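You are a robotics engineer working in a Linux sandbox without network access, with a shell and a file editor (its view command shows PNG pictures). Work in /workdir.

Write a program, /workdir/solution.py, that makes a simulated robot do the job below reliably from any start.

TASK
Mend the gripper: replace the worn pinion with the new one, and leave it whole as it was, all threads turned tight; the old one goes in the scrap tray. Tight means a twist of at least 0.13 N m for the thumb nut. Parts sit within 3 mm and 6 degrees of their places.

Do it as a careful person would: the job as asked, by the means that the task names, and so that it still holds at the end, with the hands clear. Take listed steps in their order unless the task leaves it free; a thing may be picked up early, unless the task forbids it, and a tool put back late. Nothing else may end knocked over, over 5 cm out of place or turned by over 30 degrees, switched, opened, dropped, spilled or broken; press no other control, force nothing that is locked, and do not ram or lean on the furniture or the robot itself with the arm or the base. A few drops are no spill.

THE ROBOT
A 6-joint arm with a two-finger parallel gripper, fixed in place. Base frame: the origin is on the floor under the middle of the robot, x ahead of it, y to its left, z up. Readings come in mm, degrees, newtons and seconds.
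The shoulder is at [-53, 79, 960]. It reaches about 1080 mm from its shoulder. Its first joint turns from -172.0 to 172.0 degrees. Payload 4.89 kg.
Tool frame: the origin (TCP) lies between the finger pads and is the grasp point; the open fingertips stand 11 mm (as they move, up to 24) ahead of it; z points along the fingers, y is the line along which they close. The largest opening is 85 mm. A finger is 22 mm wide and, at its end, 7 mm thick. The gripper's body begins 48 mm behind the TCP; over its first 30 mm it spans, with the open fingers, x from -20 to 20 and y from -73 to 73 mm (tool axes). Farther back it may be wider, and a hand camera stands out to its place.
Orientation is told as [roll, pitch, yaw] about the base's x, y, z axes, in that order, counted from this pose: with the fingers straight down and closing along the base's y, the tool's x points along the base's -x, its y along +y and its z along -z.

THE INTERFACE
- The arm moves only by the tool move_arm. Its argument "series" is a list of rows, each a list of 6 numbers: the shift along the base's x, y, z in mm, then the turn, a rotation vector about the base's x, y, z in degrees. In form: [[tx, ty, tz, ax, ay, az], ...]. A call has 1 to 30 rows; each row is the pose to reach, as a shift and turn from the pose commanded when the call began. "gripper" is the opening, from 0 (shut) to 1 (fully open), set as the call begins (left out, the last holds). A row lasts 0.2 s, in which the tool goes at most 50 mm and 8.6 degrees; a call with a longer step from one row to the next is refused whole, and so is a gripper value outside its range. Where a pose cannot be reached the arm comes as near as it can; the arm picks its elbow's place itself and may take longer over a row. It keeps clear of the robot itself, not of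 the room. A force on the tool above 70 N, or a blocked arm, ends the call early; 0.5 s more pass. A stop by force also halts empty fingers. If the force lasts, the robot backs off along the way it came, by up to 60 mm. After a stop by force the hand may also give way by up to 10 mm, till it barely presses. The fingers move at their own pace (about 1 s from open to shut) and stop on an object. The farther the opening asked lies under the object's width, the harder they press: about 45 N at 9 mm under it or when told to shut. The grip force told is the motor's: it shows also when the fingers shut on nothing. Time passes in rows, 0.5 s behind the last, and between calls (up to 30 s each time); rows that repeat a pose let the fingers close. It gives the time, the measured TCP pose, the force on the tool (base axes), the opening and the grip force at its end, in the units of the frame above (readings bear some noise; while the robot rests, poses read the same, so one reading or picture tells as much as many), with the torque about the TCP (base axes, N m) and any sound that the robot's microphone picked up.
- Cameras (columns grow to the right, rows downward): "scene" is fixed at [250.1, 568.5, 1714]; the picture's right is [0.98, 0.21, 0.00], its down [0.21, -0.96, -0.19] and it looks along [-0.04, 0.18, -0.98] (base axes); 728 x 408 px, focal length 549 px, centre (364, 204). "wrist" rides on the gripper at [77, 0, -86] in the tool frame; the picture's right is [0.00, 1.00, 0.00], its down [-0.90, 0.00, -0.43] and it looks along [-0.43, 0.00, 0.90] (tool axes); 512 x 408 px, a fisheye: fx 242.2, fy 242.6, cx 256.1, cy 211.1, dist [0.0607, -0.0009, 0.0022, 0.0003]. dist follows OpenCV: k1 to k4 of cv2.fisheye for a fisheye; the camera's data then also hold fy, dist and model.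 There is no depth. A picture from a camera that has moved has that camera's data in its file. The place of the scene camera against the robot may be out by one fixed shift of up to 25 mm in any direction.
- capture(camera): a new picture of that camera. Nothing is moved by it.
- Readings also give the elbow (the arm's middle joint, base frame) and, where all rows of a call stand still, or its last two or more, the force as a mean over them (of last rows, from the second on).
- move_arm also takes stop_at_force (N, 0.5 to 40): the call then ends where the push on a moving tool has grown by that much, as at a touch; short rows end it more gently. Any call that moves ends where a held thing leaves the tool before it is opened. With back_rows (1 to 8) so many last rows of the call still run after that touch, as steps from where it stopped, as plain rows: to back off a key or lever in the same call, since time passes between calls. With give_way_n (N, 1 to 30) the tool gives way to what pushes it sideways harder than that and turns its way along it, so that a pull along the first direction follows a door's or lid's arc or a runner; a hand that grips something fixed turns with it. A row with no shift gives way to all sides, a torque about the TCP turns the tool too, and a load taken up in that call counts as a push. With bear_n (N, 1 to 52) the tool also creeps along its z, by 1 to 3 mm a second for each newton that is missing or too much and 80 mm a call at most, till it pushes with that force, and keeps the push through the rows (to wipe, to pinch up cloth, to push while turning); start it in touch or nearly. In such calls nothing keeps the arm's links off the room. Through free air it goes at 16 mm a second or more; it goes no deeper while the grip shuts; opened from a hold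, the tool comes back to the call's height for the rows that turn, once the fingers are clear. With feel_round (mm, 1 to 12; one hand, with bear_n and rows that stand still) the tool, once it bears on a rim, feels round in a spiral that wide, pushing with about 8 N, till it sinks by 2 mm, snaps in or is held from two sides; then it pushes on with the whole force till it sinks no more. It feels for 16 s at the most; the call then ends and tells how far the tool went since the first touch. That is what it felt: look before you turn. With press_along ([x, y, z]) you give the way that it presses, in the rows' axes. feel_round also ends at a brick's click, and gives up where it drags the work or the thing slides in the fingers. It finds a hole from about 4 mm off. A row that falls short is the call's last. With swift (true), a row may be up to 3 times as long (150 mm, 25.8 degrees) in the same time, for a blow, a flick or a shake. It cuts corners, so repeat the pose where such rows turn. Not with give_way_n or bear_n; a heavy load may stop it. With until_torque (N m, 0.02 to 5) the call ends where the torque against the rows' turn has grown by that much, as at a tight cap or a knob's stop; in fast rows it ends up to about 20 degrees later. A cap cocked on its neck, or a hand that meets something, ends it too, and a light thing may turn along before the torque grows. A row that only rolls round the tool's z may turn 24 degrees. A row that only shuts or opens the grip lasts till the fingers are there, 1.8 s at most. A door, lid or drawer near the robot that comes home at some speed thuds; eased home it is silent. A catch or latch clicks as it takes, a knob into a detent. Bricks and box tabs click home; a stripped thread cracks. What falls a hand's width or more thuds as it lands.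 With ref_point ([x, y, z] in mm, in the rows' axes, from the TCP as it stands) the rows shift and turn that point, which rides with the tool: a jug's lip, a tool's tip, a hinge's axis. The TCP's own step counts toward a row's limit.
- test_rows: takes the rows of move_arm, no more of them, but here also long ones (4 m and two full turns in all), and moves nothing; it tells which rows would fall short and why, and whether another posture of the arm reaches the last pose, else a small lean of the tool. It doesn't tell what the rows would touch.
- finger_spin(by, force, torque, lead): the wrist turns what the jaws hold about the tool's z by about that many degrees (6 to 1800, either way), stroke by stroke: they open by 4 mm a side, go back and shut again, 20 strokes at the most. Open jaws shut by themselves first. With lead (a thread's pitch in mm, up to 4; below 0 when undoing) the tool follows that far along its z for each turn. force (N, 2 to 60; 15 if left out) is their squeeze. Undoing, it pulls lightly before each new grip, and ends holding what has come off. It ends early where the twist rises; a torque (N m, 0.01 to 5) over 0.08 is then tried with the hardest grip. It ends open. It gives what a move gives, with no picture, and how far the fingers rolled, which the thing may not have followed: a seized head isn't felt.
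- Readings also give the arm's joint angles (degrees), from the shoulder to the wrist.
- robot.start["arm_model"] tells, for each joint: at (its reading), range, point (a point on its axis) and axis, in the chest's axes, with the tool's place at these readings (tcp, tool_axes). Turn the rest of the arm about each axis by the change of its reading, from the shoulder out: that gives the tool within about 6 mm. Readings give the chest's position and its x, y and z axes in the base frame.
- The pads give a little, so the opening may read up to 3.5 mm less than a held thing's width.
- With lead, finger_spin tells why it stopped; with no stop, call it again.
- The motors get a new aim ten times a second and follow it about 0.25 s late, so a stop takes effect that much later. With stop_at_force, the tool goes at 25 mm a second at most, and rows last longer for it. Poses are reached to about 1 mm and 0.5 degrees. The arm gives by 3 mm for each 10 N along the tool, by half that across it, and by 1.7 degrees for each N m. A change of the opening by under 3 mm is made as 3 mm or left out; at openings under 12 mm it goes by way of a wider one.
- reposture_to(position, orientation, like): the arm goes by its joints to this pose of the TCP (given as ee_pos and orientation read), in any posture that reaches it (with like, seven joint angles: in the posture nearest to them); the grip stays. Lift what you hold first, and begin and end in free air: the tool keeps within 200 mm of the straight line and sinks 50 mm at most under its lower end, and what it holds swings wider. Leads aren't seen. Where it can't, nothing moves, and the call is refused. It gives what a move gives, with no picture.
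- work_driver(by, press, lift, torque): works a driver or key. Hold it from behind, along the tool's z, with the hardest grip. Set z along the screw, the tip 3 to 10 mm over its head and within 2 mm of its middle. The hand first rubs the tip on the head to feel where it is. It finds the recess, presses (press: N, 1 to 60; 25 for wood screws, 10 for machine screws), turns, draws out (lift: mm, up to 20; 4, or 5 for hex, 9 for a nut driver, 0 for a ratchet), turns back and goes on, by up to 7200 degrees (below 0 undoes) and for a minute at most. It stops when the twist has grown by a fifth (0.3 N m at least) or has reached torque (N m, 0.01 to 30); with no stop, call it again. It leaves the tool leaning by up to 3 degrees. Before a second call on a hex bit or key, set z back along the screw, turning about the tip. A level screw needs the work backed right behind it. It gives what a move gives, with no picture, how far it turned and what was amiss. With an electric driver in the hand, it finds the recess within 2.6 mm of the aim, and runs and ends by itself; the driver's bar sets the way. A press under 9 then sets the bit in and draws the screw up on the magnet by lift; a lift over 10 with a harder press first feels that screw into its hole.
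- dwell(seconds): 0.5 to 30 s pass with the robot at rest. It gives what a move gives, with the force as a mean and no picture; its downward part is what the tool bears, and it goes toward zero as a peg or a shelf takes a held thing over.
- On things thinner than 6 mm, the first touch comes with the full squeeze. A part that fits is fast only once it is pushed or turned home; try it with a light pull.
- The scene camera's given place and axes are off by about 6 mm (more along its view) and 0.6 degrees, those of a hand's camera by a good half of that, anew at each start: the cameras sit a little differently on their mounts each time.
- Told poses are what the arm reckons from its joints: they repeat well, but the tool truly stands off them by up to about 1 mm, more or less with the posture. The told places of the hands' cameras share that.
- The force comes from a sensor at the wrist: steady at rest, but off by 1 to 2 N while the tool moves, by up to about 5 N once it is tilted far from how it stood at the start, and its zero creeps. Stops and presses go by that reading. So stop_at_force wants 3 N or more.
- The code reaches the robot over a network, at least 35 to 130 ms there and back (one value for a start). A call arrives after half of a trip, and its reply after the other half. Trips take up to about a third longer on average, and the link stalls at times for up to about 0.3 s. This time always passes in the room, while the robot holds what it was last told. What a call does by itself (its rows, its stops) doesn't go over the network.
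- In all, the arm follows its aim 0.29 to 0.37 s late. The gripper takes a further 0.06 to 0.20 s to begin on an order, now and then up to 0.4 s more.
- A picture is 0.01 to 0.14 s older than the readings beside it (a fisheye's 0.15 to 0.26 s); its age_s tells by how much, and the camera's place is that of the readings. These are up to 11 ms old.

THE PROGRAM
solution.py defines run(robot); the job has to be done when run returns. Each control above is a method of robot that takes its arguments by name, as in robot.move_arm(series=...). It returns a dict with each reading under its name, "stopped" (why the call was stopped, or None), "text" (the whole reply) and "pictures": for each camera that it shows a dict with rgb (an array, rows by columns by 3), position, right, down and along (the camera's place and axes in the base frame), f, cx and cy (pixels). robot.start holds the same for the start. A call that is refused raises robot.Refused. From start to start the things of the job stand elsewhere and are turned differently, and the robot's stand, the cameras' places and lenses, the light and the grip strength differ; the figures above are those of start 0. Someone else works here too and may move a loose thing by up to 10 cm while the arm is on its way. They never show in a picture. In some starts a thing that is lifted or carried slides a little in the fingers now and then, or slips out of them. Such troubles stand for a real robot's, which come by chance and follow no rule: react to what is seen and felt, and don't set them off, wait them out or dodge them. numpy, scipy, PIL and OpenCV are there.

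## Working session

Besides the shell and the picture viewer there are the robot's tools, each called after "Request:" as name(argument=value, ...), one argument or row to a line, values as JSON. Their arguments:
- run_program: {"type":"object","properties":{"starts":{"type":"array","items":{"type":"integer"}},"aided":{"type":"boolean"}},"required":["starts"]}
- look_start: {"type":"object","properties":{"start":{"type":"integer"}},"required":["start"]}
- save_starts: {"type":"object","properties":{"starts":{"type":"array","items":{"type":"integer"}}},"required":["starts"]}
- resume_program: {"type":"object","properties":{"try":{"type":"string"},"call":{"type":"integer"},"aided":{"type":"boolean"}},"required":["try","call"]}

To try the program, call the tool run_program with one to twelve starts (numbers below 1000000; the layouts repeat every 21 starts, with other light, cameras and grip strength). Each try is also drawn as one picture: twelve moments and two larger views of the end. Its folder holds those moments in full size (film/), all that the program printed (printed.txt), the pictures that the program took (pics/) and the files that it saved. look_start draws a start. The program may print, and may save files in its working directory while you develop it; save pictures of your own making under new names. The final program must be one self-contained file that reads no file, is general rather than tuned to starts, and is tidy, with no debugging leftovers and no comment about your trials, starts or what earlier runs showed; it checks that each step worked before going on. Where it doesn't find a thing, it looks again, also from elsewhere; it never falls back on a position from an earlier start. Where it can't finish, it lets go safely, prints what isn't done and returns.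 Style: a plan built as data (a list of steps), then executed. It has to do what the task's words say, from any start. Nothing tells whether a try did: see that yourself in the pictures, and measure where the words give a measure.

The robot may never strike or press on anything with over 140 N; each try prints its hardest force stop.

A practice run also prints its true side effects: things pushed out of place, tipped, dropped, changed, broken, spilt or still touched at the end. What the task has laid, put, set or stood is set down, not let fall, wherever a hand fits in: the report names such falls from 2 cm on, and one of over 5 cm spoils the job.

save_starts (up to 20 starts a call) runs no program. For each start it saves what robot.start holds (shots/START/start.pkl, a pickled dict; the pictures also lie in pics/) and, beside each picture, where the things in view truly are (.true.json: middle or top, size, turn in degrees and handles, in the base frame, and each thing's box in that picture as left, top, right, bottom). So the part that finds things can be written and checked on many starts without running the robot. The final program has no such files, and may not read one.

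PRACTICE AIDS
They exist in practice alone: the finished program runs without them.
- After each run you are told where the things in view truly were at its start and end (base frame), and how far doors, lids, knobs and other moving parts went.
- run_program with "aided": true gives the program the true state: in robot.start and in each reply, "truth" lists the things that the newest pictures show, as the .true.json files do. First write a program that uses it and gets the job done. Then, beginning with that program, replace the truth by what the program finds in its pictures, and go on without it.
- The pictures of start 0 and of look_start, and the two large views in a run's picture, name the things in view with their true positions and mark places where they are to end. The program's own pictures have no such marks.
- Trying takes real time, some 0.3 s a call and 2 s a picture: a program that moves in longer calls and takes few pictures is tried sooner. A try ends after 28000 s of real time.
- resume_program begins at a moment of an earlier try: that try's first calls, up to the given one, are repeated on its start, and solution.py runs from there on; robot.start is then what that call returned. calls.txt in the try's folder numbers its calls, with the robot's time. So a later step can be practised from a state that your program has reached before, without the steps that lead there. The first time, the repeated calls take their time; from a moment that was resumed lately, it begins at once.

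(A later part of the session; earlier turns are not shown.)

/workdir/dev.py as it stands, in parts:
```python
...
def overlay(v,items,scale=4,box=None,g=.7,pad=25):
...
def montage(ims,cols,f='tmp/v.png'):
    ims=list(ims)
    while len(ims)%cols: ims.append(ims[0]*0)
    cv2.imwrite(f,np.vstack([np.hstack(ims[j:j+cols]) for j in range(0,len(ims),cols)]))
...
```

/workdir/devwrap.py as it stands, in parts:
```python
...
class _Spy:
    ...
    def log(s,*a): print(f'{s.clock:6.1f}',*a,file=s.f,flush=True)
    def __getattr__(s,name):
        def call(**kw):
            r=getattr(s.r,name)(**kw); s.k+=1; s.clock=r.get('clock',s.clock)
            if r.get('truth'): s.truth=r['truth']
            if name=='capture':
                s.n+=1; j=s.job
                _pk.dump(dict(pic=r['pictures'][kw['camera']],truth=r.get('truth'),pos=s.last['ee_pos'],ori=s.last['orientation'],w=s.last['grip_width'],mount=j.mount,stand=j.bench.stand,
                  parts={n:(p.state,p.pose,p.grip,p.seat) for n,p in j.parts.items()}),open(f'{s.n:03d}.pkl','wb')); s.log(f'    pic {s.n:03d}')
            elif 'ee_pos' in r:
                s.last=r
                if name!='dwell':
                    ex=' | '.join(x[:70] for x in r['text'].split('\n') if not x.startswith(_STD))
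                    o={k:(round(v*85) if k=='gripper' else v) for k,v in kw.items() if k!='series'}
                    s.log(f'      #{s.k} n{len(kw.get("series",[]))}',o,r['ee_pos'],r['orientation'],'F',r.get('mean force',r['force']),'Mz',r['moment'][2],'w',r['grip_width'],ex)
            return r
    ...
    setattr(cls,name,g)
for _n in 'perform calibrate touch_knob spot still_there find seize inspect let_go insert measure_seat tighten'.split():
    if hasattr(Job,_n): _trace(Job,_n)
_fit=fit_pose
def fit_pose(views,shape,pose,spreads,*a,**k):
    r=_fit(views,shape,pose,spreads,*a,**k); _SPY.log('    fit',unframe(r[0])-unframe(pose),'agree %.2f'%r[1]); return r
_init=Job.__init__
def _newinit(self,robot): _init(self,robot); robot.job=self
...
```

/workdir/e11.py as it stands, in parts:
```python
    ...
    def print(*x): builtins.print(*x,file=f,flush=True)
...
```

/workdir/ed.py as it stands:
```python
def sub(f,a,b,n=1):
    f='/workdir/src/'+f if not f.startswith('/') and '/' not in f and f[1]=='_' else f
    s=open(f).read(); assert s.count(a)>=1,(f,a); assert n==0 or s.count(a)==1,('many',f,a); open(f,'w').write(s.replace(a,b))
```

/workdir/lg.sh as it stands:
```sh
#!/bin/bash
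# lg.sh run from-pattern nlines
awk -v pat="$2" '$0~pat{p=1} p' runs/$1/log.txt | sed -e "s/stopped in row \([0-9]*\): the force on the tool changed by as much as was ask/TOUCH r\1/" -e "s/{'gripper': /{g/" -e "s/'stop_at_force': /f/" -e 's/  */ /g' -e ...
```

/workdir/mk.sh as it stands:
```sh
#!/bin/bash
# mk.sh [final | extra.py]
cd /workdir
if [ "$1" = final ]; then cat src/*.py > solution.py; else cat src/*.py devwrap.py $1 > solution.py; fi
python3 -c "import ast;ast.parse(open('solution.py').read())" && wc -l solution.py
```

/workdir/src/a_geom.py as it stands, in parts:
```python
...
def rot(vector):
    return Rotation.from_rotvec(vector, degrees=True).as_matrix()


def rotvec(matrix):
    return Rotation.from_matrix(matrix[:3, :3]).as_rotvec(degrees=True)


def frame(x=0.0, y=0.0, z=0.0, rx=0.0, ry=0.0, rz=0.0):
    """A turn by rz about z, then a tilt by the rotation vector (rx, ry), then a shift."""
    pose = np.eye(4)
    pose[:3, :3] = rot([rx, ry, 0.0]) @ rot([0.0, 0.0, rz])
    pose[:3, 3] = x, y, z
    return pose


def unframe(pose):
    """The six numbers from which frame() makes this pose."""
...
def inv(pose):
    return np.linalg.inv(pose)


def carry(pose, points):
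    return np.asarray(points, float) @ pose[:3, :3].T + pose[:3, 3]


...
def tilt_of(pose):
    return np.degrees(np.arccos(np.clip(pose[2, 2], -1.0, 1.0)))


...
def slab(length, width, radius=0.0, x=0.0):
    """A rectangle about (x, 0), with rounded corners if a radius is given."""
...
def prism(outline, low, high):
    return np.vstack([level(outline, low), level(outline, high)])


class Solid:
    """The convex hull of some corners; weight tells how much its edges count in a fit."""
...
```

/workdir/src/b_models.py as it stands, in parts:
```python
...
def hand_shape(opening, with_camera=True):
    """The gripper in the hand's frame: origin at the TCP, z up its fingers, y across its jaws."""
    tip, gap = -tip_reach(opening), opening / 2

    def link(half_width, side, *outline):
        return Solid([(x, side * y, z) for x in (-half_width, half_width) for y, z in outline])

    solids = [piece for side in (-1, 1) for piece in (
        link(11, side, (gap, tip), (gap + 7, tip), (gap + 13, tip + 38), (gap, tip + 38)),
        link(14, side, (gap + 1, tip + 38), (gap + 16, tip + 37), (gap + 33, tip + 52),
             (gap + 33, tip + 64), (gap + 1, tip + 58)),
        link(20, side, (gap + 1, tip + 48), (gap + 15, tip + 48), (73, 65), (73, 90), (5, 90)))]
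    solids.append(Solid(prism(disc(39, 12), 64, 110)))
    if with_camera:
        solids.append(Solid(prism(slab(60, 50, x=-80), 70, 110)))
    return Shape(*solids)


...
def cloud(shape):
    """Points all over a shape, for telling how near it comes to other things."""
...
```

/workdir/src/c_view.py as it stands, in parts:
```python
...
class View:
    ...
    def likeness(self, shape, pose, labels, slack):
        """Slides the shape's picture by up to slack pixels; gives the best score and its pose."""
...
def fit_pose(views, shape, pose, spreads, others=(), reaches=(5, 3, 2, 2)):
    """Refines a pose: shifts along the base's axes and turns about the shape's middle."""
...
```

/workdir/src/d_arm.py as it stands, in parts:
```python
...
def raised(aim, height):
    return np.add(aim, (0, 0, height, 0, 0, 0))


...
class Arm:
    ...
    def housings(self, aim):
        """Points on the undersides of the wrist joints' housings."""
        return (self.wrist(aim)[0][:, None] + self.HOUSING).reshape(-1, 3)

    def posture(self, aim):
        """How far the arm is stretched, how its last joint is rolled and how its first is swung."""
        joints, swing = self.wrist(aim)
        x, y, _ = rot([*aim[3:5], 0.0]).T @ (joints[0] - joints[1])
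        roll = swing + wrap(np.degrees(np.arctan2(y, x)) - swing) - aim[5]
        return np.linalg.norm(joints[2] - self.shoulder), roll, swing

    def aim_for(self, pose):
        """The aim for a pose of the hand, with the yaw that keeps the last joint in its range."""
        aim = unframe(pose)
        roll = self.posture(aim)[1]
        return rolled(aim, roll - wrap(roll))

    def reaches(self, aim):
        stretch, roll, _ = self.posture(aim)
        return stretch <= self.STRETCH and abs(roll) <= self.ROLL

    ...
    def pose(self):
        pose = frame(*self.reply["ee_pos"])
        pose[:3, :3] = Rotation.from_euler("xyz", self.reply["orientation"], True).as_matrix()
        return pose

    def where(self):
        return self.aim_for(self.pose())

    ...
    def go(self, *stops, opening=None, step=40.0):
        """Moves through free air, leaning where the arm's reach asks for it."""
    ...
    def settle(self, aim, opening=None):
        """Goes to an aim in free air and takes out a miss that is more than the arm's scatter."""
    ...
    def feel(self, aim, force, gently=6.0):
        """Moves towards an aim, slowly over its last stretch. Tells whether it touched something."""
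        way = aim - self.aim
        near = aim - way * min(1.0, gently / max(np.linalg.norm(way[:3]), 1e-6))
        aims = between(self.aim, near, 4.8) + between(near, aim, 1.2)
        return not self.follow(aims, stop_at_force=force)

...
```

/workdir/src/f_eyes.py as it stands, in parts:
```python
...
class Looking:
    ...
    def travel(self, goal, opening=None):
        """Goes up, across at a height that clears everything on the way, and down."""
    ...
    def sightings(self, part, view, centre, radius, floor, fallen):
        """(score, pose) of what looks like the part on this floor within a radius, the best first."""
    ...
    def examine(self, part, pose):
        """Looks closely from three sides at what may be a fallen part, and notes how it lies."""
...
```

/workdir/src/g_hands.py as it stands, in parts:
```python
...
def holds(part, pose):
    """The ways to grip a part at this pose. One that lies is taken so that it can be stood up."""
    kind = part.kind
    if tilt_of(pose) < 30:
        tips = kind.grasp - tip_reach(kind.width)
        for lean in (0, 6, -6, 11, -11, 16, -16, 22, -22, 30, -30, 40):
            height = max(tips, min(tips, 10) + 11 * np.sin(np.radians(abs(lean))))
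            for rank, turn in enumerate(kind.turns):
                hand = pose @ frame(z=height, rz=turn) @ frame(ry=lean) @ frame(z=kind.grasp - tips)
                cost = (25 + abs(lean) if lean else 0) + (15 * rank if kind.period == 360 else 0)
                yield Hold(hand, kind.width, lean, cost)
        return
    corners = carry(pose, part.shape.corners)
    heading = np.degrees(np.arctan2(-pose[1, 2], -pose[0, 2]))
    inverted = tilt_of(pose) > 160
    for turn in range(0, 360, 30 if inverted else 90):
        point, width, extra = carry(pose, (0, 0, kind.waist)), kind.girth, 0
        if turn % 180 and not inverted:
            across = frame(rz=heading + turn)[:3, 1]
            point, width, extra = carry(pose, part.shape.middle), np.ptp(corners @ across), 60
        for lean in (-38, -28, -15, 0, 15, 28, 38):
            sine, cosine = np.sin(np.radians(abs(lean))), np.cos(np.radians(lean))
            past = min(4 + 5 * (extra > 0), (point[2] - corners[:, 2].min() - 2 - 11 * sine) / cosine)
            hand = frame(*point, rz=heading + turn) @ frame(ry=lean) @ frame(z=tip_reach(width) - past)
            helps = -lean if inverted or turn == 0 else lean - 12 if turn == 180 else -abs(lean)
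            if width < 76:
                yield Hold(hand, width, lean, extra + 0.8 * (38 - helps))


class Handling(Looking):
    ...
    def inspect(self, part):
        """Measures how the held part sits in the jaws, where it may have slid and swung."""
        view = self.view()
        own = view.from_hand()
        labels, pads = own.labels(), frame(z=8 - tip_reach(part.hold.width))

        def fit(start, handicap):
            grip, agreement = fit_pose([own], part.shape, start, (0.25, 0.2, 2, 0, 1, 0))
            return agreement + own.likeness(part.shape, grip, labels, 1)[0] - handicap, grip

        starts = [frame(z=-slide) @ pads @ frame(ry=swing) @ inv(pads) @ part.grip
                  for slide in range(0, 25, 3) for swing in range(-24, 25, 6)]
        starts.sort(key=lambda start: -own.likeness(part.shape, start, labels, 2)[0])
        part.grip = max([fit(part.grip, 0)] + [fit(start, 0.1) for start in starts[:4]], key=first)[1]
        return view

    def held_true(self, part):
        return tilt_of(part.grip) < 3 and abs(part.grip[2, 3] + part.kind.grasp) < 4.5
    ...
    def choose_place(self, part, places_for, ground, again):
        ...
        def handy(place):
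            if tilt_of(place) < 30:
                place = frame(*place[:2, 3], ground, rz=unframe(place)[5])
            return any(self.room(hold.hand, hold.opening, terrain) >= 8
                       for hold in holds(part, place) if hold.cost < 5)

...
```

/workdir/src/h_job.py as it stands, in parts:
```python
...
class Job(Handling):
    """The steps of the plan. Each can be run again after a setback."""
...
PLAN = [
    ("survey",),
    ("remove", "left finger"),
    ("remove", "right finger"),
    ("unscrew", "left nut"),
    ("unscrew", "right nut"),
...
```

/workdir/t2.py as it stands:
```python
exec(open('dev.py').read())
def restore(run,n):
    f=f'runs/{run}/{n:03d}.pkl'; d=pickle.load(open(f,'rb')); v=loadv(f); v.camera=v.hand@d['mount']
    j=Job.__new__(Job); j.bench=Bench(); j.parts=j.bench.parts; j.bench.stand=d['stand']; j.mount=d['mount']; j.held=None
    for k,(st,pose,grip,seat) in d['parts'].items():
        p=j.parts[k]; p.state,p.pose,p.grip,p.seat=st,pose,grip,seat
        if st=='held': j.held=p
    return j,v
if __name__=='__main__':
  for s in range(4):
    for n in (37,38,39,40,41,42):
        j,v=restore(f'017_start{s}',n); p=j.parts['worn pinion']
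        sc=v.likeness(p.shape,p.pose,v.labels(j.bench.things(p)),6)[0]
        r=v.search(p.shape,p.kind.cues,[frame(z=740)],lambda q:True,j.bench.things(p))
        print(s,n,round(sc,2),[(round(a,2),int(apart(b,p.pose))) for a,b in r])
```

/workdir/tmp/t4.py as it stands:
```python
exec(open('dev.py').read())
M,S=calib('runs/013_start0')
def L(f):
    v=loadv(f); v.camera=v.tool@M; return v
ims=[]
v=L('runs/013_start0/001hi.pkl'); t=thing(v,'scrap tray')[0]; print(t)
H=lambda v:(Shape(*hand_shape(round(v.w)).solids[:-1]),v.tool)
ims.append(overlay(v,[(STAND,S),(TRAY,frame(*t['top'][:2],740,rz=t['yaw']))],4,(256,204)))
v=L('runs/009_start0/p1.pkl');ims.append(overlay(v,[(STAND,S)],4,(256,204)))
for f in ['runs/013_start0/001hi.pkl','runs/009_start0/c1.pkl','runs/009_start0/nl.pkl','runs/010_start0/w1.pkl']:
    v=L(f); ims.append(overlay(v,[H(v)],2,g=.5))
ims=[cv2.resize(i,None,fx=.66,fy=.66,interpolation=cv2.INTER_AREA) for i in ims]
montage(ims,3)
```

```bash
cd /workdir; python3 - <<'E'
from ed import sub
s=open('src/g_hands.py').read()
a=s.index('        def fit(start, handicap):'); b=s.index('        return view\n\n    def held_true')
s=s[:a]+'''        def fit(start, spreads, handicap):
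            grip, agreement = fit_pose([own], part.shape, start, spreads, (), (4, 3, 2))
            return agreement + own.likeness(part.shape, grip, labels, 1)[0] - handicap, grip

        fits = [fit(frame(z=-slide) @ pads @ frame(ry=swing) @ inv(pads) @ part.grip,
                    (0.5, 0.5, 2, 2, 3, 0), 0.33 + abs(swing) / 400)
                for slide in range(0, 25, 4) for swing in range(-24, 25, 8)]
        part.grip = max([fit(part.grip, (0.25, 0.2, 2, 0, 1, 0), 0), *fits], key=first)[1]
'''+s[b:]
open('src/g_hands.py','w').write(s)
E
python3 t4.py
cat > t7.py <<'E'
exec(open('t2.py').read().split("if __name__")[0])
import sys
def test(run,ns,name):
    j,_=restore(run,ns[0]); vs=[restore(run,n)[1] for n in ns]; p=j.parts[name]
    tn='gripper finger' if 'finger' in name else 'thumb nut' if 'nut' in name else name
    print([(t['centre'],t['yaw'],t['tilt']) for t in vs[0].truth if t['name']==tn])
    for v in vs:
        t0=time.time(); r=j.sightings(p,v,p.pose[:3,3],260,j.bench.top,True)
        r2=j.sightings(p,v,j.bench.stand[:3,3],100,j.bench.top+95,True)
        print([(round(s,2),carry(q,p.shape.middle).round(),round(tilt_of(q))) for s,q in r[:3]],[round(s,2) for s,q in r2],'%.1f'%(time.time()-t0))
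    it=iter(vs); j.look=lambda *a:next(it)
    r=j.sightings(p,vs[0],p.pose[:3,3],260,j.bench.top,True); t0=time.time()
    jd=j.judge
    def judge(*a): r=jd(*a); print('merit',r[0]); return r
    j.judge=judge
    print(j.examine(p,r[0][1]),carry(p.pose,p.shape.middle),unframe(p.pose),tilt_of(p.pose),'%.1f'%(time.time()-t0))
    return [overlay(v,[(p.shape,p.pose)],3,(130,130)) for v in vs]
ims=test('018_start9',(55,56,57),'right finger')+test('018_start7',(44,45,46),'right nut')
montage(ims,3)
E
grep -n "pic 04[3-6]\|find\|Slipp" runs/018_start7/log.txt | head; grep -n "pic 05[3-7]\|find\|Slipp" runs/018_start9/log.txt | head;  python3 t7.py
```

```text
013_start2/009carry.pkl true d [ 0.3 -0.1 -0. ] tilt 0 0 est [-0.12  0.02 -3.18] 0.7 0.3s
013_start2/010carry.pkl true d [ 0.  -0.1  0.1] tilt 0 0 est [ 0.09 -0.01  3.29] -0.7 0.4s
013_start3/009carry.pkl true d [-0.1 -0.1  0.3] tilt 0 0 est [-0.11  0.02 -2.65] 0.7 0.5s
013_start3/010carry.pkl true d [-0.4   0.09  0.1 ] tilt 0 0 est [ 0.06 -0.02  2.41] -0.5 0.4s
013_start4/009carry.pkl true d [  6.39   0.58 -23.31] tilt 20 0 est [  5.7    0.57 -21.89] 19.2 0.3s
013_start4/010carry.pkl true d [-2.29 -0.35  1.6 ] tilt 18 0 est [-0.22 -0.17 -0.09] 1.7 0.3s
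013_start5/019carry.pkl true d [  1.91   1.26 -19.1 ] tilt 5 0 est [  3.01   0.57 -18.98] 4.3 0.5s
285: 433.6   > find  left nut loose [-53.24 685.51 740.07   0.     0.   -40.  ] err [-3.24  1.51 -2.41] dyaw 0.0 true [-50. 684. 750.] y84.0 t90
339: 512.6     pic 043
352: 527.0     pic 044
364: 540.4     pic 045
376: 553.6     pic 046
521: 813.9     pic 053
529: 822.4     pic 054
533: 823.9   !! insert right finger Slipped('it slipped out of the jaws')
537: 829.9     pic 055
540: 829.9   > find  right finger loose [119.88 577.23 740.17   0.     0.   -37.22] err [-17.32  13.63  25.17] dyaw 6.8 true [138. 563. 748.] y-44.0 t107
542: 837.0     pic 056
549: 846.1     pic 057
[([221.0, 720.0, 876.0], 0.0, 0), ([138.0, 563.0, 748.0], -44.0, 107)]
[(np.float64(0.81), array([138., 564., 748.]), 107), (np.float64(0.52), array([ 97., 459., 751.]), 87), (np.float64(0.49), array([175., 317., 751.]), 92)] [] 2.5
[(np.float64(0.81), array([139., 565., 748.]), 107), (np.float64(0.49), array([120., 370., 751.]), 92), (np.float64(0.47), array([160., 476., 751.]), 92)] [] 2.2
[(np.float64(0.77), array([139., 563., 748.]), 107), (np.float64(0.51), array([228., 468., 751.]), 87), (np.float64(0.47), array([ 50., 449., 751.]), 87)] [] 1.8
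merit 1.7110499715814491
True [138.5  562.9  748.38] [115.61 585.06 757.07  74.43  76.87 135.92] 106.99999999999999 4.5
[([-53.0, 684.0, 750.0], 65.0, 90), ([240.0, 595.0, 747.0], 69.0, 0)]
[] [] 0.1
[] [] 0.1
[] [] 0.1Traceback (most recent call last):
  File "/workdir/t7.py", line 18, in <module>
    ims=test('018_start9',(55,56,57),'right finger')+test('018_start7',(44,45,46),'right nut')
                                                     ~~~~^^^^^^^^^^^^^^^^^^^^^^^^^^^^^^^^^^^^^
  File "/workdir/t7.py", line 16, in test
    print(j.examine(p,r[0][1]),carry(p.pose,p.shape.middle),unframe(p.pose),tilt_of(p.pose),'%.1f'%(time.time()-t0))
                      ~^^^
IndexError: list index out of range
```

```bash
cd /workdir; sed -i "s/(44,45,46),'right nut'/(44,45,46),'left nut'/" t7.py; python3 t7.py | tail -6
```

```text
[([-53.0, 684.0, 750.0], 65.0, 90), ([240.0, 595.0, 747.0], 69.0, 0)]
[(np.float64(0.82), array([-53., 685., 751.]), 90)] [] 0.1
[(np.float64(0.82), array([-55., 686., 751.]), 90)] [] 0.1
[(np.float64(0.79), array([-58., 687., 751.]), 90)] [] 0.1
merit 1.2968914098637079
True [-55.08 684.93 751.04] [-48.37 681.58 751.04 -40.19 -80.53 153.48] 89.99999999999999 1.1
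```

View /workdir/tmp/v.png

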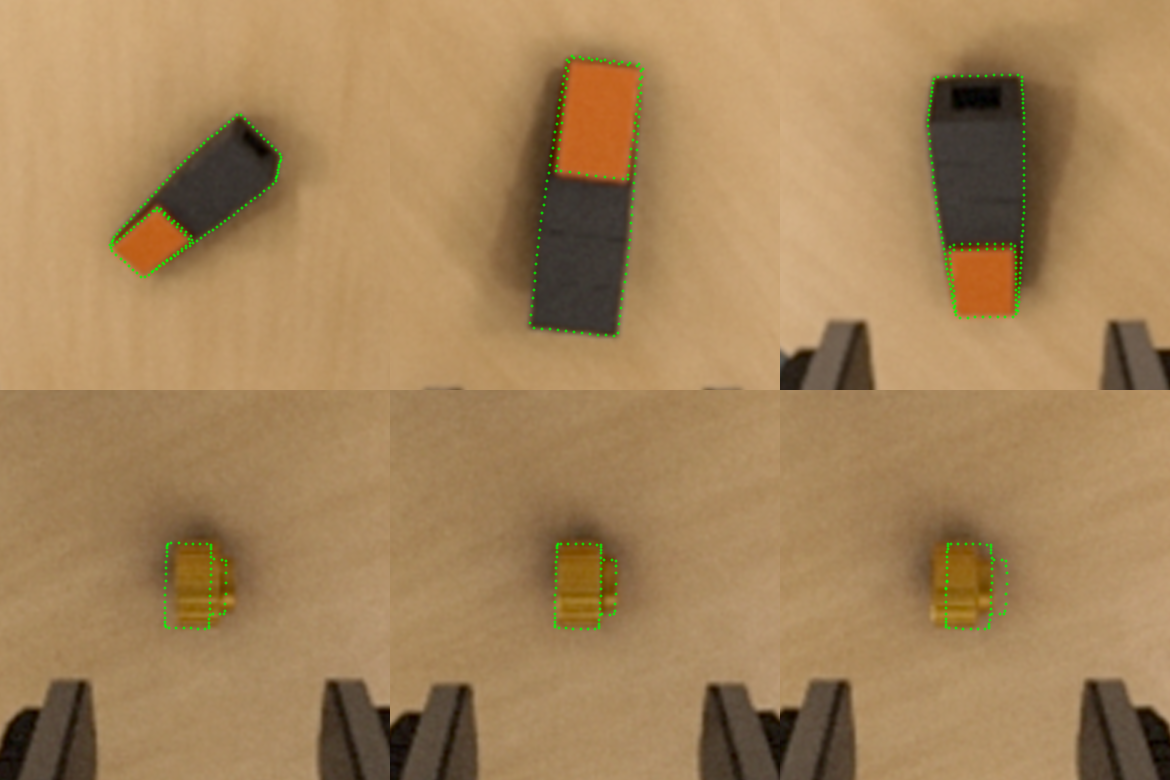

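```bash
cd /workdir; python3 - <<'E'
from ed import sub
sub('/workdir/devwrap.py',"'perform calibrate touch_knob spot still_there find seize inspect let_go insert measure_seat tighten'","'perform calibrate touch_top spot examine still_there find seize inspect let_go insert measure_seat tighten start_thread'")
sub('/workdir/devwrap.py',"""                if name!='dwell':
""","""                if name=='dwell' and abs(r['moment'][2])>.05 or name=='dwell' and abs(r['force'][2])>1.5: s.log('       dwell',r['ee_pos'],r['orientation'],r['force'],r['moment'])
                if name!='dwell':
""")
sub('/workdir/devwrap.py',"""r=_fit(views,shape,pose,spreads,*a,**k); _SPY.log(""","""r=_fit(views,shape,pose,spreads,*a,**k)
    if spreads[3]==0 and spreads[0]!=4 and spreads[5]!=5: _SPY.log(""")
sub('/workdir/devwrap.py',"""; _SPY.log('    fit'""","""; XX""") if 0 else None
s=open('devwrap.py').read()
s=s.replace("'agree %.2f'%r[1]); return r","'agree %.2f'%r[1])\n    return r")
s=s.replace("""y{t['yaw']} t{t.get('tilt')}\"""","""y{t['yaw']} t{t.get('tilt')} est t{tilt_of(pose):.0f}\"""")
s=s.replace("_init=Job.__init__","""_judge=Job.judge
def _j(self,*a):
    r=_judge(self,*a); _SPY.log('    merit %.2f tilt %.0f'%(r[0],tilt_of(r[1]))); return r
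Job.judge=_j
_init=Job.__init__""")
open('devwrap.py','w').write(s)
E
cat > tmp/x3.py <<'E'
def camtest(self):
    arm=self.arm; top=self.bench.top
    for yaw,lean in ((90,-45),(90,-55),(90,-66),(0,-55),(0,-66),(0,66),(180,66),(90,55),(-90,66)):
        hand=frame(-40,640,top+75,rz=yaw)@frame(ry=lean); aim=arm.aim_for(hand)
        low=lambda a:round(carry(frame(*a),cloud(hand_shape(22)))[:,2].min()-top,1)
        print(yaw,lean,'reach',arm.reaches(aim),np.round(arm.posture(aim)),'housing',round(arm.housings(aim)[:,2].min()-top))
        if not arm.reaches(aim) or arm.housings(aim)[:,2].min()-top<70: continue
        try:
            self.travel(aim,22); arm.settle(aim)
            t=arm.feel(raised(aim,-70),5,gently=60); w=arm.where()
            print('   touch',t,'z',round(w[2]-top,1),'model low',low(w),arm.reply['joint angles'],arm.reply['moment'])
            arm.go(raised(arm.aim,80))
        except (Setback,self.robot.Refused) as e: print('   ',e,arm.reply['text'][-200:])
Job.camtest=camtest
PLAN[1:]=[('camtest',)]
E
./mk.sh tmp/x3.py
```

```text
1821 solution.py
```

Request:
run_program(
  starts=[0],
  aided=true,
)

```text
start 0: the program ran to its end; ended at 161 s after 62 calls; force stops 0; side effects: none; picture: runs/020_start0/film.png
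truly, at the start (base frame, mm): new pinion middle [141.0, 609.0, 751.0], turned 129.0 degrees; gear cover middle [210.0, 770.0, 835.0], turned 0.0 degrees; toothed slide middle [219.0, 775.0, 835.0], turned -180.0 degrees; thumb nut middle [132.0, 770.0, 850.0], turned 0.0 degrees; gripper finger middle [171.0, 770.0, 876.0], turned 0.0 degrees; thumb nut middle [288.0, 770.0, 850.0], turned 0.0 degrees; gripper finger middle [249.0, 770.0, 876.0], turned -180.0 degrees; scrap tray top [353.0, 766.0, 744.0], turned 94.0 degrees
truly, at the end (base frame, mm): new pinion middle [141.0, 609.0, 751.0], turned 129.0 degrees; gear cover middle [210.0, 770.0, 835.0], turned 0.0 degrees; thumb nut middle [132.0, 770.0, 850.0], turned 0.0 degrees; gripper finger middle [171.0, 770.0, 876.0], turned 0.0 degrees; thumb nut middle [288.0, 770.0, 850.0], turned 0.0 degrees; gripper finger middle [249.0, 770.0, 876.0], turned -180.0 degrees; scrap tray top [353.0, 766.0, 744.0], turned 94.0 degrees; leaflet middle [96.0, 1033.0, 873.0], turned 16.0 degrees; scrap tray middle [353.0, 766.0, 752.0], turned 94.0 degrees
90 -45 reach True [392.  -3.  86.] housing 119
   touch True z 25.0 model low -3.4 [85.7, 47.1, 0.0, 121.5, 213.4, 86.7, -2.8] [0.12, 0.19, 0.24]
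90 -55 reach True [385.  -3.  86.] housing 75
   touch True z 23.2 model low -26.9 [85.6, 53.9, 0.0, 121.4, 230.2, 86.6, -2.7] [0.17, 0.07, 0.12]
90 -66 reach True [394.  -2.  85.] housing 25
0 -55 reach True [599. 114. 104.] housing 157
   touch True z 23.0 model low -26.7 [104.1, 51.7, 0.0, 85.8, 118.6, 142.6, 113.4] [-0.09, 0.02, -0.08]
0 -66 reach True [618. 125. 106.] housing 116
   touch True z 46.0 model low -26.4 [105.9, 53.4, 0.0, 81.5, 103.2, 151.6, 125.1] [-0.04, 0.05, -0.02]
0 66 reach True [562.  44.  67.] housing 116
   touch True z 20.2 model low 0.4 [67.4, 49.7, 0.0, 92.9, 101.5, 32.6, 44.3] [0.03, 0.5, -0.15]
180 66 reach True [618. -55. 106.] housing 116
   touch True z 19.8 model low 0.2 [105.9, 56.0, 0.0, 81.2, 105.3, 151.7, -54.6] [-0.07, -0.07, -0.09]
90 55 reach True [780.  -1.  88.] housing 157
   touch True z 22.8 model low 0.1 [87.6, 71.0, 0.0, 36.0, 52.0, 91.9, -1.2] [-0.36, -0.11, 0.24]
-90 66 reach False [394. 178.  85.] housing 25
The gripper is mended, and the worn pinion lies in the scrap tray.
clock 161.4
```

```bash
cd /workdir; python3 - <<'E'
from ed import sub
sub('b_models.py','''        solids.append(Solid(prism(slab(60, 50, x=-80), 70, 110)))''','''        solids.append(Solid([(x, y, z) for y in (-25, 25)
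                             for x, z in ((-50, 68), (-97, 82), (-105, 115), (-50, 115))]))''')
sub('g_hands.py','for lean in (-38, -28, -15, 0, 15, 28, 38):','for lean in (-44, -36, -26, -14, 0, 14, 26, 36):')
sub('g_hands.py','0.8 * (38 - helps)','0.8 * (44 - helps)')
sub('g_hands.py','if hold.cost < 5)','if hold.cost < 10)')
E
cat > tmp/inj.py <<'E'

# ---- injected drops
import random as _rnd
_P=float('__P__'); _WHO='__WHO__'.split(',')
_ga=_Spy.__getattr__
def _ga2(s,name):
    call=_ga(s,name)
    if name!='move_arm': return call
    def mv(**kw):
        j=s.job; rows=np.array(kw['series'])
        if not hasattr(s,'rng'): pass
        if 'rng' not in s.__dict__: s.rng=_rnd.Random(str(s.start['ee_pos'])+str(s.start['pictures']['wrist']['position'])+'__SEED__'); s.drops={}
        if j.held and j.arm.holding and set(kw)=={'series'} and len(rows)>=5 and np.abs(rows[:,:2]).max()>50 and any(w in j.held.name for w in _WHO) and s.drops.get(j.held.name,0)<int('__N__') and s.rng.random()<_P:
            k=s.rng.randrange(1,len(rows)-2); s.drops[j.held.name]=s.drops.get(j.held.name,0)+1
            call(series=rows[:k].tolist())
            b=rows[k-1]; rest=[[*(r[:3]-b[:3]),*rotvec(rot(r[3:])@rot(b[3:]).T)] for r in rows[k:k+3]]
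            r=call(series=np.array(rest).tolist(),gripper=min(1,(s.last['grip_width']+25)/85))
            s.log('  ## INJECTED DROP',j.held.name,r['ee_pos'])
            return call(series=[[0.]*6],gripper=0.)
        return call(**kw)
    return mv
_Spy.__getattr__=_ga2
E
cat > mki.sh <<'E'
#!/bin/bash
# mki.sh p who n seed [extra]
sed -e "s/__P__/$1/" -e "s/__WHO__/$2/" -e "s/__N__/$3/" -e "s/__SEED__/$4/" tmp/inj.py > tmp/inj2.py; [ -n "$5" ] && cat $5 >> tmp/inj2.py; ./mk.sh tmp/inj2.py
E
chmod +x mki.sh; ./mki.sh 0.45 finger,nut,pinion,cover 1 a
```

```text
1829 solution.py
```

Request:
run_program(
  starts=[0,1,2,8],
  aided=true,
)

```text
start 0: the program ran to its end; ended at 189 s after 126 calls; force stops 0; side effects: service finger1 is still touched; picture: runs/021_start0/film.png
truly, at the start (base frame, mm): new pinion middle [141.0, 609.0, 751.0], turned 129.0 degrees; gear cover middle [210.0, 770.0, 835.0], turned 0.0 degrees; toothed slide middle [219.0, 775.0, 835.0], turned -180.0 degrees; thumb nut middle [132.0, 770.0, 850.0], turned 0.0 degrees; gripper finger middle [171.0, 770.0, 876.0], turned 0.0 degrees; thumb nut middle [288.0, 770.0, 850.0], turned 0.0 degrees; gripper finger middle [249.0, 770.0, 876.0], turned -180.0 degrees; scrap tray top [353.0, 766.0, 744.0], turned 94.0 degrees
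truly, at the end (base frame, mm): new pinion middle [141.0, 609.0, 751.0], turned 129.0 degrees; gear cover middle [210.0, 770.0, 835.0], turned 0.0 degrees; toothed slide middle [201.0, 765.0, 835.0], turned 0.0 degrees; toothed slide middle [219.0, 775.0, 835.0], turned -180.0 degrees; thumb nut middle [132.0, 770.0, 850.0], turned 0.0 degrees; gripper finger middle [71.0, 670.0, 773.0], turned 0.0 degrees; thumb nut middle [288.0, 770.0, 850.0], turned 0.0 degrees; gripper finger middle [-29.0, 730.0, 774.0], turned -180.0 degrees; scrap tray top [353.0, 766.0, 744.0], turned 94.0 degrees; leaflet middle [96.0, 1033.0, 873.0], turned 16.0 degrees; scrap tray middle [353.0, 766.0, 752.0], turned 94.0 degrees
remove right finger: it has slid in the jaws; trying again
remove right finger: it did not come down on the place that was meant; trying again
remove right finger: it did not come down on the place that was meant; trying again
remove right finger: it did not come down on the place that was meant; trying again
remove right finger: it did not come down on the place that was meant; trying again
remove right finger: it did not come down on the place that was meant; trying again
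remove right finger: it did not come down on the place that was meant; trying again
remove right finger: it did not come down on the place that was meant; trying again
remove right finger: it did not come down on the place that was meant; trying again
withdrawing: it did not come down on the place that was meant
withdrawing: it did not come down on the place that was meant
withdrawing: it did not come down on the place that was meant
Stopped: there were too many setbacks. Not done: remove right finger; unscrew left nut; unscrew right nut; remove cover; scrap worn pinion; put_in new pinion; put_in cover; screw_on left nut; screw_on right nut; click_on left finger; click_on right finger; scrap worn pinion; check
clock 189.0

start 1: the program ran to its end; ended at 1469 s after 867 calls; force stops 0; side effects: service pinion worn was dropped, not set down; picture: runs/021_start1/film.png
truly, at the start (base frame, mm): new pinion middle [25.0, 796.0, 751.0], turned 143.0 degrees; gear cover middle [210.0, 870.0, 835.0], turned 0.0 degrees; thumb nut middle [132.0, 870.0, 850.0], turned 0.0 degrees; gripper finger middle [171.0, 870.0, 876.0], turned 0.0 degrees; thumb nut middle [288.0, 870.0, 850.0], turned 0.0 degrees; gripper finger middle [249.0, 870.0, 876.0], turned -180.0 degrees; scrap tray top [460.0, 760.0, 744.0], turned 0.0 degrees; scrap tray middle [460.0, 760.0, 752.0], turned 0.0 degrees
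truly, at the end (base frame, mm): gear cover middle [210.0, 870.0, 835.0], turned 0.0 degrees; thumb nut middle [132.0, 870.0, 850.0], turned 130.0 degrees; gripper finger middle [171.0, 870.0, 876.0], turned 0.0 degrees; thumb nut middle [288.0, 870.0, 850.0], turned 81.0 degrees; gripper finger middle [248.0, 870.0, 876.0], turned 180.0 degrees; worn pinion middle [461.0, 754.0, 755.0], turned -59.0 degrees; scrap tray top [461.0, 760.0, 744.0], turned 0.0 degrees; leaflet middle [137.0, 1106.0, 873.0], turned -2.0 degrees; scrap tray middle [461.0, 760.0, 752.0], turned 0.0 degrees
unscrew left nut: it slipped out of the jaws; trying again
scrap worn pinion: it slipped out of the jaws; trying again
put_in new pinion: it slipped out of the jaws; trying again
put_in new pinion: the jaws shut to 15 mm, not to about 28 mm; trying again
put_in new pinion: the jaws shut to 16 mm, not to about 28 mm; trying again
put_in new pinion: it did not come down on the place that was meant; trying again
put_in new pinion: it did not come down on the place that was meant; trying again
put_in new pinion: it slipped out of the jaws; trying again
click_on left finger: it slipped out of the jaws; trying again
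click_on right finger: it slipped out of the jaws; trying again
The gripper is mended, and the worn pinion lies in the scrap tray.
clock 1468.5

start 2: the program ran to its end; ended at 1139 s after 709 calls; force stops 0; side effects: service pinion worn was dropped, not set down; picture: runs/021_start2/film.png
truly, at the start (base frame, mm): new pinion middle [246.0, 850.0, 751.0], turned 117.0 degrees; gear cover middle [310.0, 770.0, 835.0], turned 0.0 degrees; toothed slide middle [319.0, 775.0, 835.0], turned -180.0 degrees; thumb nut middle [232.0, 770.0, 850.0], turned 0.0 degrees; gripper finger middle [271.0, 770.0, 876.0], turned 0.0 degrees; thumb nut middle [388.0, 770.0, 850.0], turned 0.0 degrees; gripper finger middle [349.0, 770.0, 876.0], turned -180.0 degrees; scrap tray top [560.0, 660.0, 744.0], turned 0.0 degrees
truly, at the end (base frame, mm): gear cover middle [310.0, 770.0, 835.0], turned 0.0 degrees; thumb nut middle [232.0, 770.0, 850.0], turned 38.0 degrees; gripper finger middle [271.0, 770.0, 876.0], turned 0.0 degrees; thumb nut middle [388.0, 770.0, 850.0], turned 22.0 degrees; gripper finger middle [349.0, 770.0, 876.0], turned 180.0 degrees; worn pinion middle [560.0, 658.0, 755.0], turned -110.0 degrees; scrap tray top [560.0, 656.0, 744.0], turned 0.0 degrees; leaflet middle [273.0, 1056.0, 873.0], turned 15.0 degrees; scrap tray middle [560.0, 656.0, 752.0], turned 0.0 degrees
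remove left finger: it slipped out of the jaws; trying again
remove cover: it slipped out of the jaws; trying again
scrap worn pinion: it slipped out of the jaws; trying again
scrap worn pinion: the hand met something on its way down; trying again
click_on right finger: it slipped out of the jaws; trying again
The gripper is mended, and the worn pinion lies in the scrap tray.
clock 1138.5

start 8: the program ran to its end; ended at 1273 s after 781 calls; force stops 0; side effects: none; picture: runs/021_start8/film.png
truly, at the start (base frame, mm): new pinion middle [253.0, 934.0, 751.0], turned 68.0 degrees; gear cover middle [210.0, 820.0, 835.0], turned 0.0 degrees; toothed slide middle [219.0, 825.0, 835.0], turned -180.0 degrees; thumb nut middle [132.0, 820.0, 850.0], turned 0.0 degrees; gripper finger middle [171.0, 820.0, 876.0], turned 0.0 degrees; thumb nut middle [288.0, 820.0, 850.0], turned 0.0 degrees; gripper finger middle [249.0, 820.0, 876.0], turned -180.0 degrees; scrap tray top [460.0, 710.0, 744.0], turned 0.0 degrees; scrap tray middle [460.0, 710.0, 752.0], turned 0.0 degrees
truly, at the end (base frame, mm): new pinion middle [253.0, 934.0, 751.0], turned 68.0 degrees; gear cover middle [211.0, 675.0, 760.0], turned 0.0 degrees; toothed slide middle [201.0, 815.0, 835.0], turned 0.0 degrees; toothed slide middle [219.0, 825.0, 835.0], turned 180.0 degrees; thumb nut middle [-50.0, 781.0, 747.0], turned 78.0 degrees; gripper finger middle [51.0, 750.0, 773.0], turned 0.0 degrees; thumb nut middle [371.0, 840.0, 747.0], turned 67.0 degrees; gripper finger middle [29.0, 840.0, 773.0], turned 180.0 degrees; worn pinion middle [210.0, 820.0, 826.0], turned -1.0 degrees; scrap tray top [460.0, 710.0, 744.0], turned 0.0 degrees; leaflet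 middle [195.0, 1102.0, 873.0], turned 9.0 degrees
scrap worn pinion: it slipped out of the jaws; trying again
scrap worn pinion: it would not stay put to be picked up; trying again
scrap worn pinion: it would not stay put to be picked up; trying again
Stopped: the worn pinion was not found. Not done: scrap worn pinion; put_in new pinion; put_in cover; screw_on left nut; screw_on right nut; click_on left finger; click_on right finger; scrap worn pinion; check
clock 1273.3
```

```bash
cd /workdir; ./lg.sh 021_start0 "STEP..'remove', 'right" 60 | cut -c1-200
```

```text
 77.3 == STEP ('remove' 'right finger')
 78.8 #46 n3 {} [69.6 669.9 947.4] [-0.2 0.7 -179.9] F [0.8 0.8 0.2] Mz 0.0 w 35.2 
 84.9 #47 n27 {g35} [250.0 769.7 937.4] [-0.1 0.2 0.2] F [0.1 -0.2 0.5] Mz 0.02 w 35.2 
 86.0 pic 013
 87.0 #50 n1 {g35} [250.0 769.4 932.3] [-0.1 0.2 0.2] F [0.2 -0.3 0.8] Mz 0.03 w 35.2 
 90.8 #51 n15 {f7} [249.9 769.7 871.7] [-0.1 0.2 0.2] F [-0.3 0.7 0.2] Mz 0.02 w 35.2 
 92.2 #52 n1 {g0} [249.9 769.8 871.7] [-0.1 0.2 0.2] F [-0.44 0.63 0.29] Mz 0.01 w 22.1 
 93.3 pic 014
 93.3 fit [ 0.54 -0.05 0.09 0. 0.16 0. ] agree 0.73
 93.3 > seize right finger held [ 0.93 -0.05 -28.54 0. -0.04 -180. ] err [ 0.82 -0.24 0.16] dyaw 0.2 true [249. 770. 876.] y-180.0 t0 est t0
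 94.9 #55 n4 {} [250.1 769.8 890.0] [0.1 0.1 0.2] F [0.2 0.3 -1.6] Mz 0.0 w 22.1 heard: pop
 98.0 #56 n7 {} [30.5 775.2 913.6] [0.1 0.1 0.3] F [1.6 -0.4 -0.8] Mz 0.01 w 22.1 
 100.2 #57 n3 {g47} [30.7 774.8 802.7] [0.1 0.1 0.3] F [1.5 0.0 0.2] Mz 0.01 w 47.2 heard: thud
 100.2 ## INJECTED DROP right finger [30.7 774.8 802.7]
 101.7 #58 n1 {g0} [30.7 774.9 802.8] [0.1 0.1 0.3] F [1.68 0.22 0.3] Mz 0.0 w 20.3 
 102.8 pic 015
 102.8 fit [-0.54 0.15 -0.3 0. 0.87 0. ] agree 0.47
 102.8 > inspect right finger held [ 1.89 -0.06 -51.88 0.62 -7.41 179.96] err [-2.69 -0.5 10.52] dyaw 0.2 true [ 30. 775. 773.] y-180.0 t1 est t7
 104.8 #61 n3 {} [30.7 775.4 847.3] [0.1 0.1 0.3] F [0.6 0.4 -1.5] Mz 0.01 w 20.3 
 106.3 #62 n3 {} [36.0 775.4 825.9] [0.2 7.5 0.3] F [1.0 -0.2 -0.4] Mz 0.02 w 20.3 
 107.4 pic 016
 107.4 fit [ 0.13 -0.01 0.55 0. -0.29 0. ] agree 0.63
 107.4 > inspect right finger held [ 2.02 -0.07 -51.33 0.62 -7.7 179.96] err [-1.71 0.01 11.74] dyaw 0.2 true [ 32. 775. 796.] y-180.0 t7 est t1
 109.2 #65 n1 {} [36.2 775.3 819.2] [0.1 7.9 0.3] F [0.7 0.4 -0.2] Mz 0.02 w 20.3 
 110.9 #66 n15 {f4} [36.1 775.7 803.7] [0.2 7.9 0.3] F [1.6 -0.4 0.8] Mz 0.02 w 20.3 TOUCH r6e
 112.2 #67 n3 {} [36.2 775.2 848.4] [0.1 7.9 0.3] F [1.3 -0.3 -1.6] Mz -0.01 w 20.3 
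 114.4 #68 n6 {} [-63.9 775.2 825.2] [0.0 7.8 0.2] F [0.9 -0.5 0.0] Mz 0.01 w 20.3 
 115.4 pic 017
 115.4 fit [ 0.13 -0. 0.31 0. -0.26 0. ] agree 0.65
 115.4 > inspect right finger held [ 2.15 -0.07 -51.02 0.62 -7.97 179.96] err [-0.89 -0.25 11.35] dyaw 0.1 true [-69. 775. 796.] y-180.0 t7 est t1
 117.1 #71 n1 {} [-64.0 775.3 818.7] [0.0 7.8 0.2] F [1.3 0.2 -0.2] Mz 0.03 w 20.3 
 118.8 #72 n15 {f4} [-64.1 775.7 803.5] [0.1 7.8 0.2] F [1.2 -0.1 1.5] Mz 0.03 w 20.3 TOUCH r5e
 120.1 #73 n3 {} [-64.0 775.1 848.3] [0.0 7.8 0.2] F [1.0 0.1 -1.4] Mz 0.01 w 20.3 
 122.2 #74 n6 {} [-163.7 774.8 825.0] [-0.2 8.2 0.1] F [1.2 -0.5 -0.3] Mz 0.01 w 20.3 
 123.2 pic 018
 123.2 fit [ 0.13 0.02 0.22 0. -0.25 0. ] agree 0.64
 123.2 > inspect right finger held [ 2.28 -0.06 -50.81 0.62 -8.22 179.96] err [-1.8 -0.48 11.29] dyaw 0.0 true [-168. 775. 796.] y-180.0 t7 est t0
 124.8 #77 n1 {} [-163.6 775.0 818.3] [-0.2 8.2 0.1] F [1.1 -0.9 -0.6] Mz 0.01 w 20.3 
 126.5 #78 n15 {f4} [-163.6 774.8 803.6] [-0.1 8.2 0.1] F [0.8 0.3 0.8] Mz 0.04 w 20.3 TOUCH r5e
 127.8 #79 n3 {} [-163.7 775.1 848.7] [-0.2 8.2 0.1] F [1.2 -0.6 -1.2] Mz -0.02 w 20.3 
 129.8 #80 n6 {} [-163.6 670.7 824.9] [-0.2 8.2 0.1] F [1.4 -0.2 -0.3] Mz 0.02 w 20.3 
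 130.9 pic 019
 130.9 fit [ 0.11 0.01 0.23 0. -0.2 0. ] agree 0.65
 130.9 > inspect right finger held [ 2.39 -0.05 -50.57 0.62 -8.42 179.96] err [-1.57 -0.78 12.4 ] dyaw 0.0 true [-168. 671. 795.] y-180.0 t7 est t0
 132.5 #83 n1 {} [-163.5 670.5 818.3] [0.1 8.7 0.2] F [1.0 -0.4 0.0] Mz 0.02 w 20.3 
 134.1 #84 n15 {f4} [-163.4 670.6 803.5] [0.1 8.6 0.2] F [1.4 -0.4 0.1] Mz 0.01 w 20.3 TOUCH r6e
 135.4 #85 n3 {} [-163.8 670.4 848.5] [0.1 8.6 0.2] F [1.1 -0.4 -1.4] Mz 0.0 w 20.3 
 137.6 #86 n6 {} [-64.1 670.6 824.5] [-0.2 8.2 0.2] F [1.8 -0.1 -0.9] Mz 0.02 w 20.3 
 138.6 pic 020
 138.6 fit [-0. -0.01 -0.07 -0. 0.01 -0. ] agree 0.62
 138.6 > inspect right finger held [ 2.39 -0.06 -50.65 0.62 -8.41 179.96] err [-1.38 0.01 12.33] dyaw 0.1 true [-69. 670. 795.] y-180.0 t7 est t0
 140.2 #89 n1 {} [-64.3 670.5 819.0] [-0.2 8.2 0.2] F [1.9 -0.2 -0.9] Mz 0.02 w 20.3 
 141.9 #90 n15 {f4} [-64.6 670.6 803.7] [-0.2 8.2 0.2] F [1.3 0.1 0.7] Mz 0.02 w 20.3 TOUCH r6e
 143.2 #91 n3 {} [-64.3 670.2 848.3] [-0.2 8.2 0.2] F [0.4 0.3 -1.4] Mz 0.01 w 20.3 
 145.3 #92 n6 {} [-3.4 595.5 824.5] [0.3 8.5 0.2] F [1.3 0.6 -0.1] Mz 0.05 w 20.3 
 146.4 pic 021
 146.4 fit [ 0.02 0.01 0.1 0. -0.05 0. ] agree 0.64
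 146.4 > inspect right finger held [ 2.41 -0.05 -50.55 0.62 -8.47 179.96] err [-1.57 -0.06 12.05] dyaw 0.1 true [ -8. 595. 795.] y-180.0 t8 est t1
 148.1 #95 n1 {} [-3.5 595.5 818.0] [0.2 8.5 0.2] F [1.5 -0.1 -0.1] Mz 0.03 w 20.3 
 149.8 #96 n15 {f4} [-3.4 595.4 803.5] [0.2 8.5 0.2] F [2.1 -0.1 1.1] Mz 0.02 w 20.3 TOUCH r5e
```

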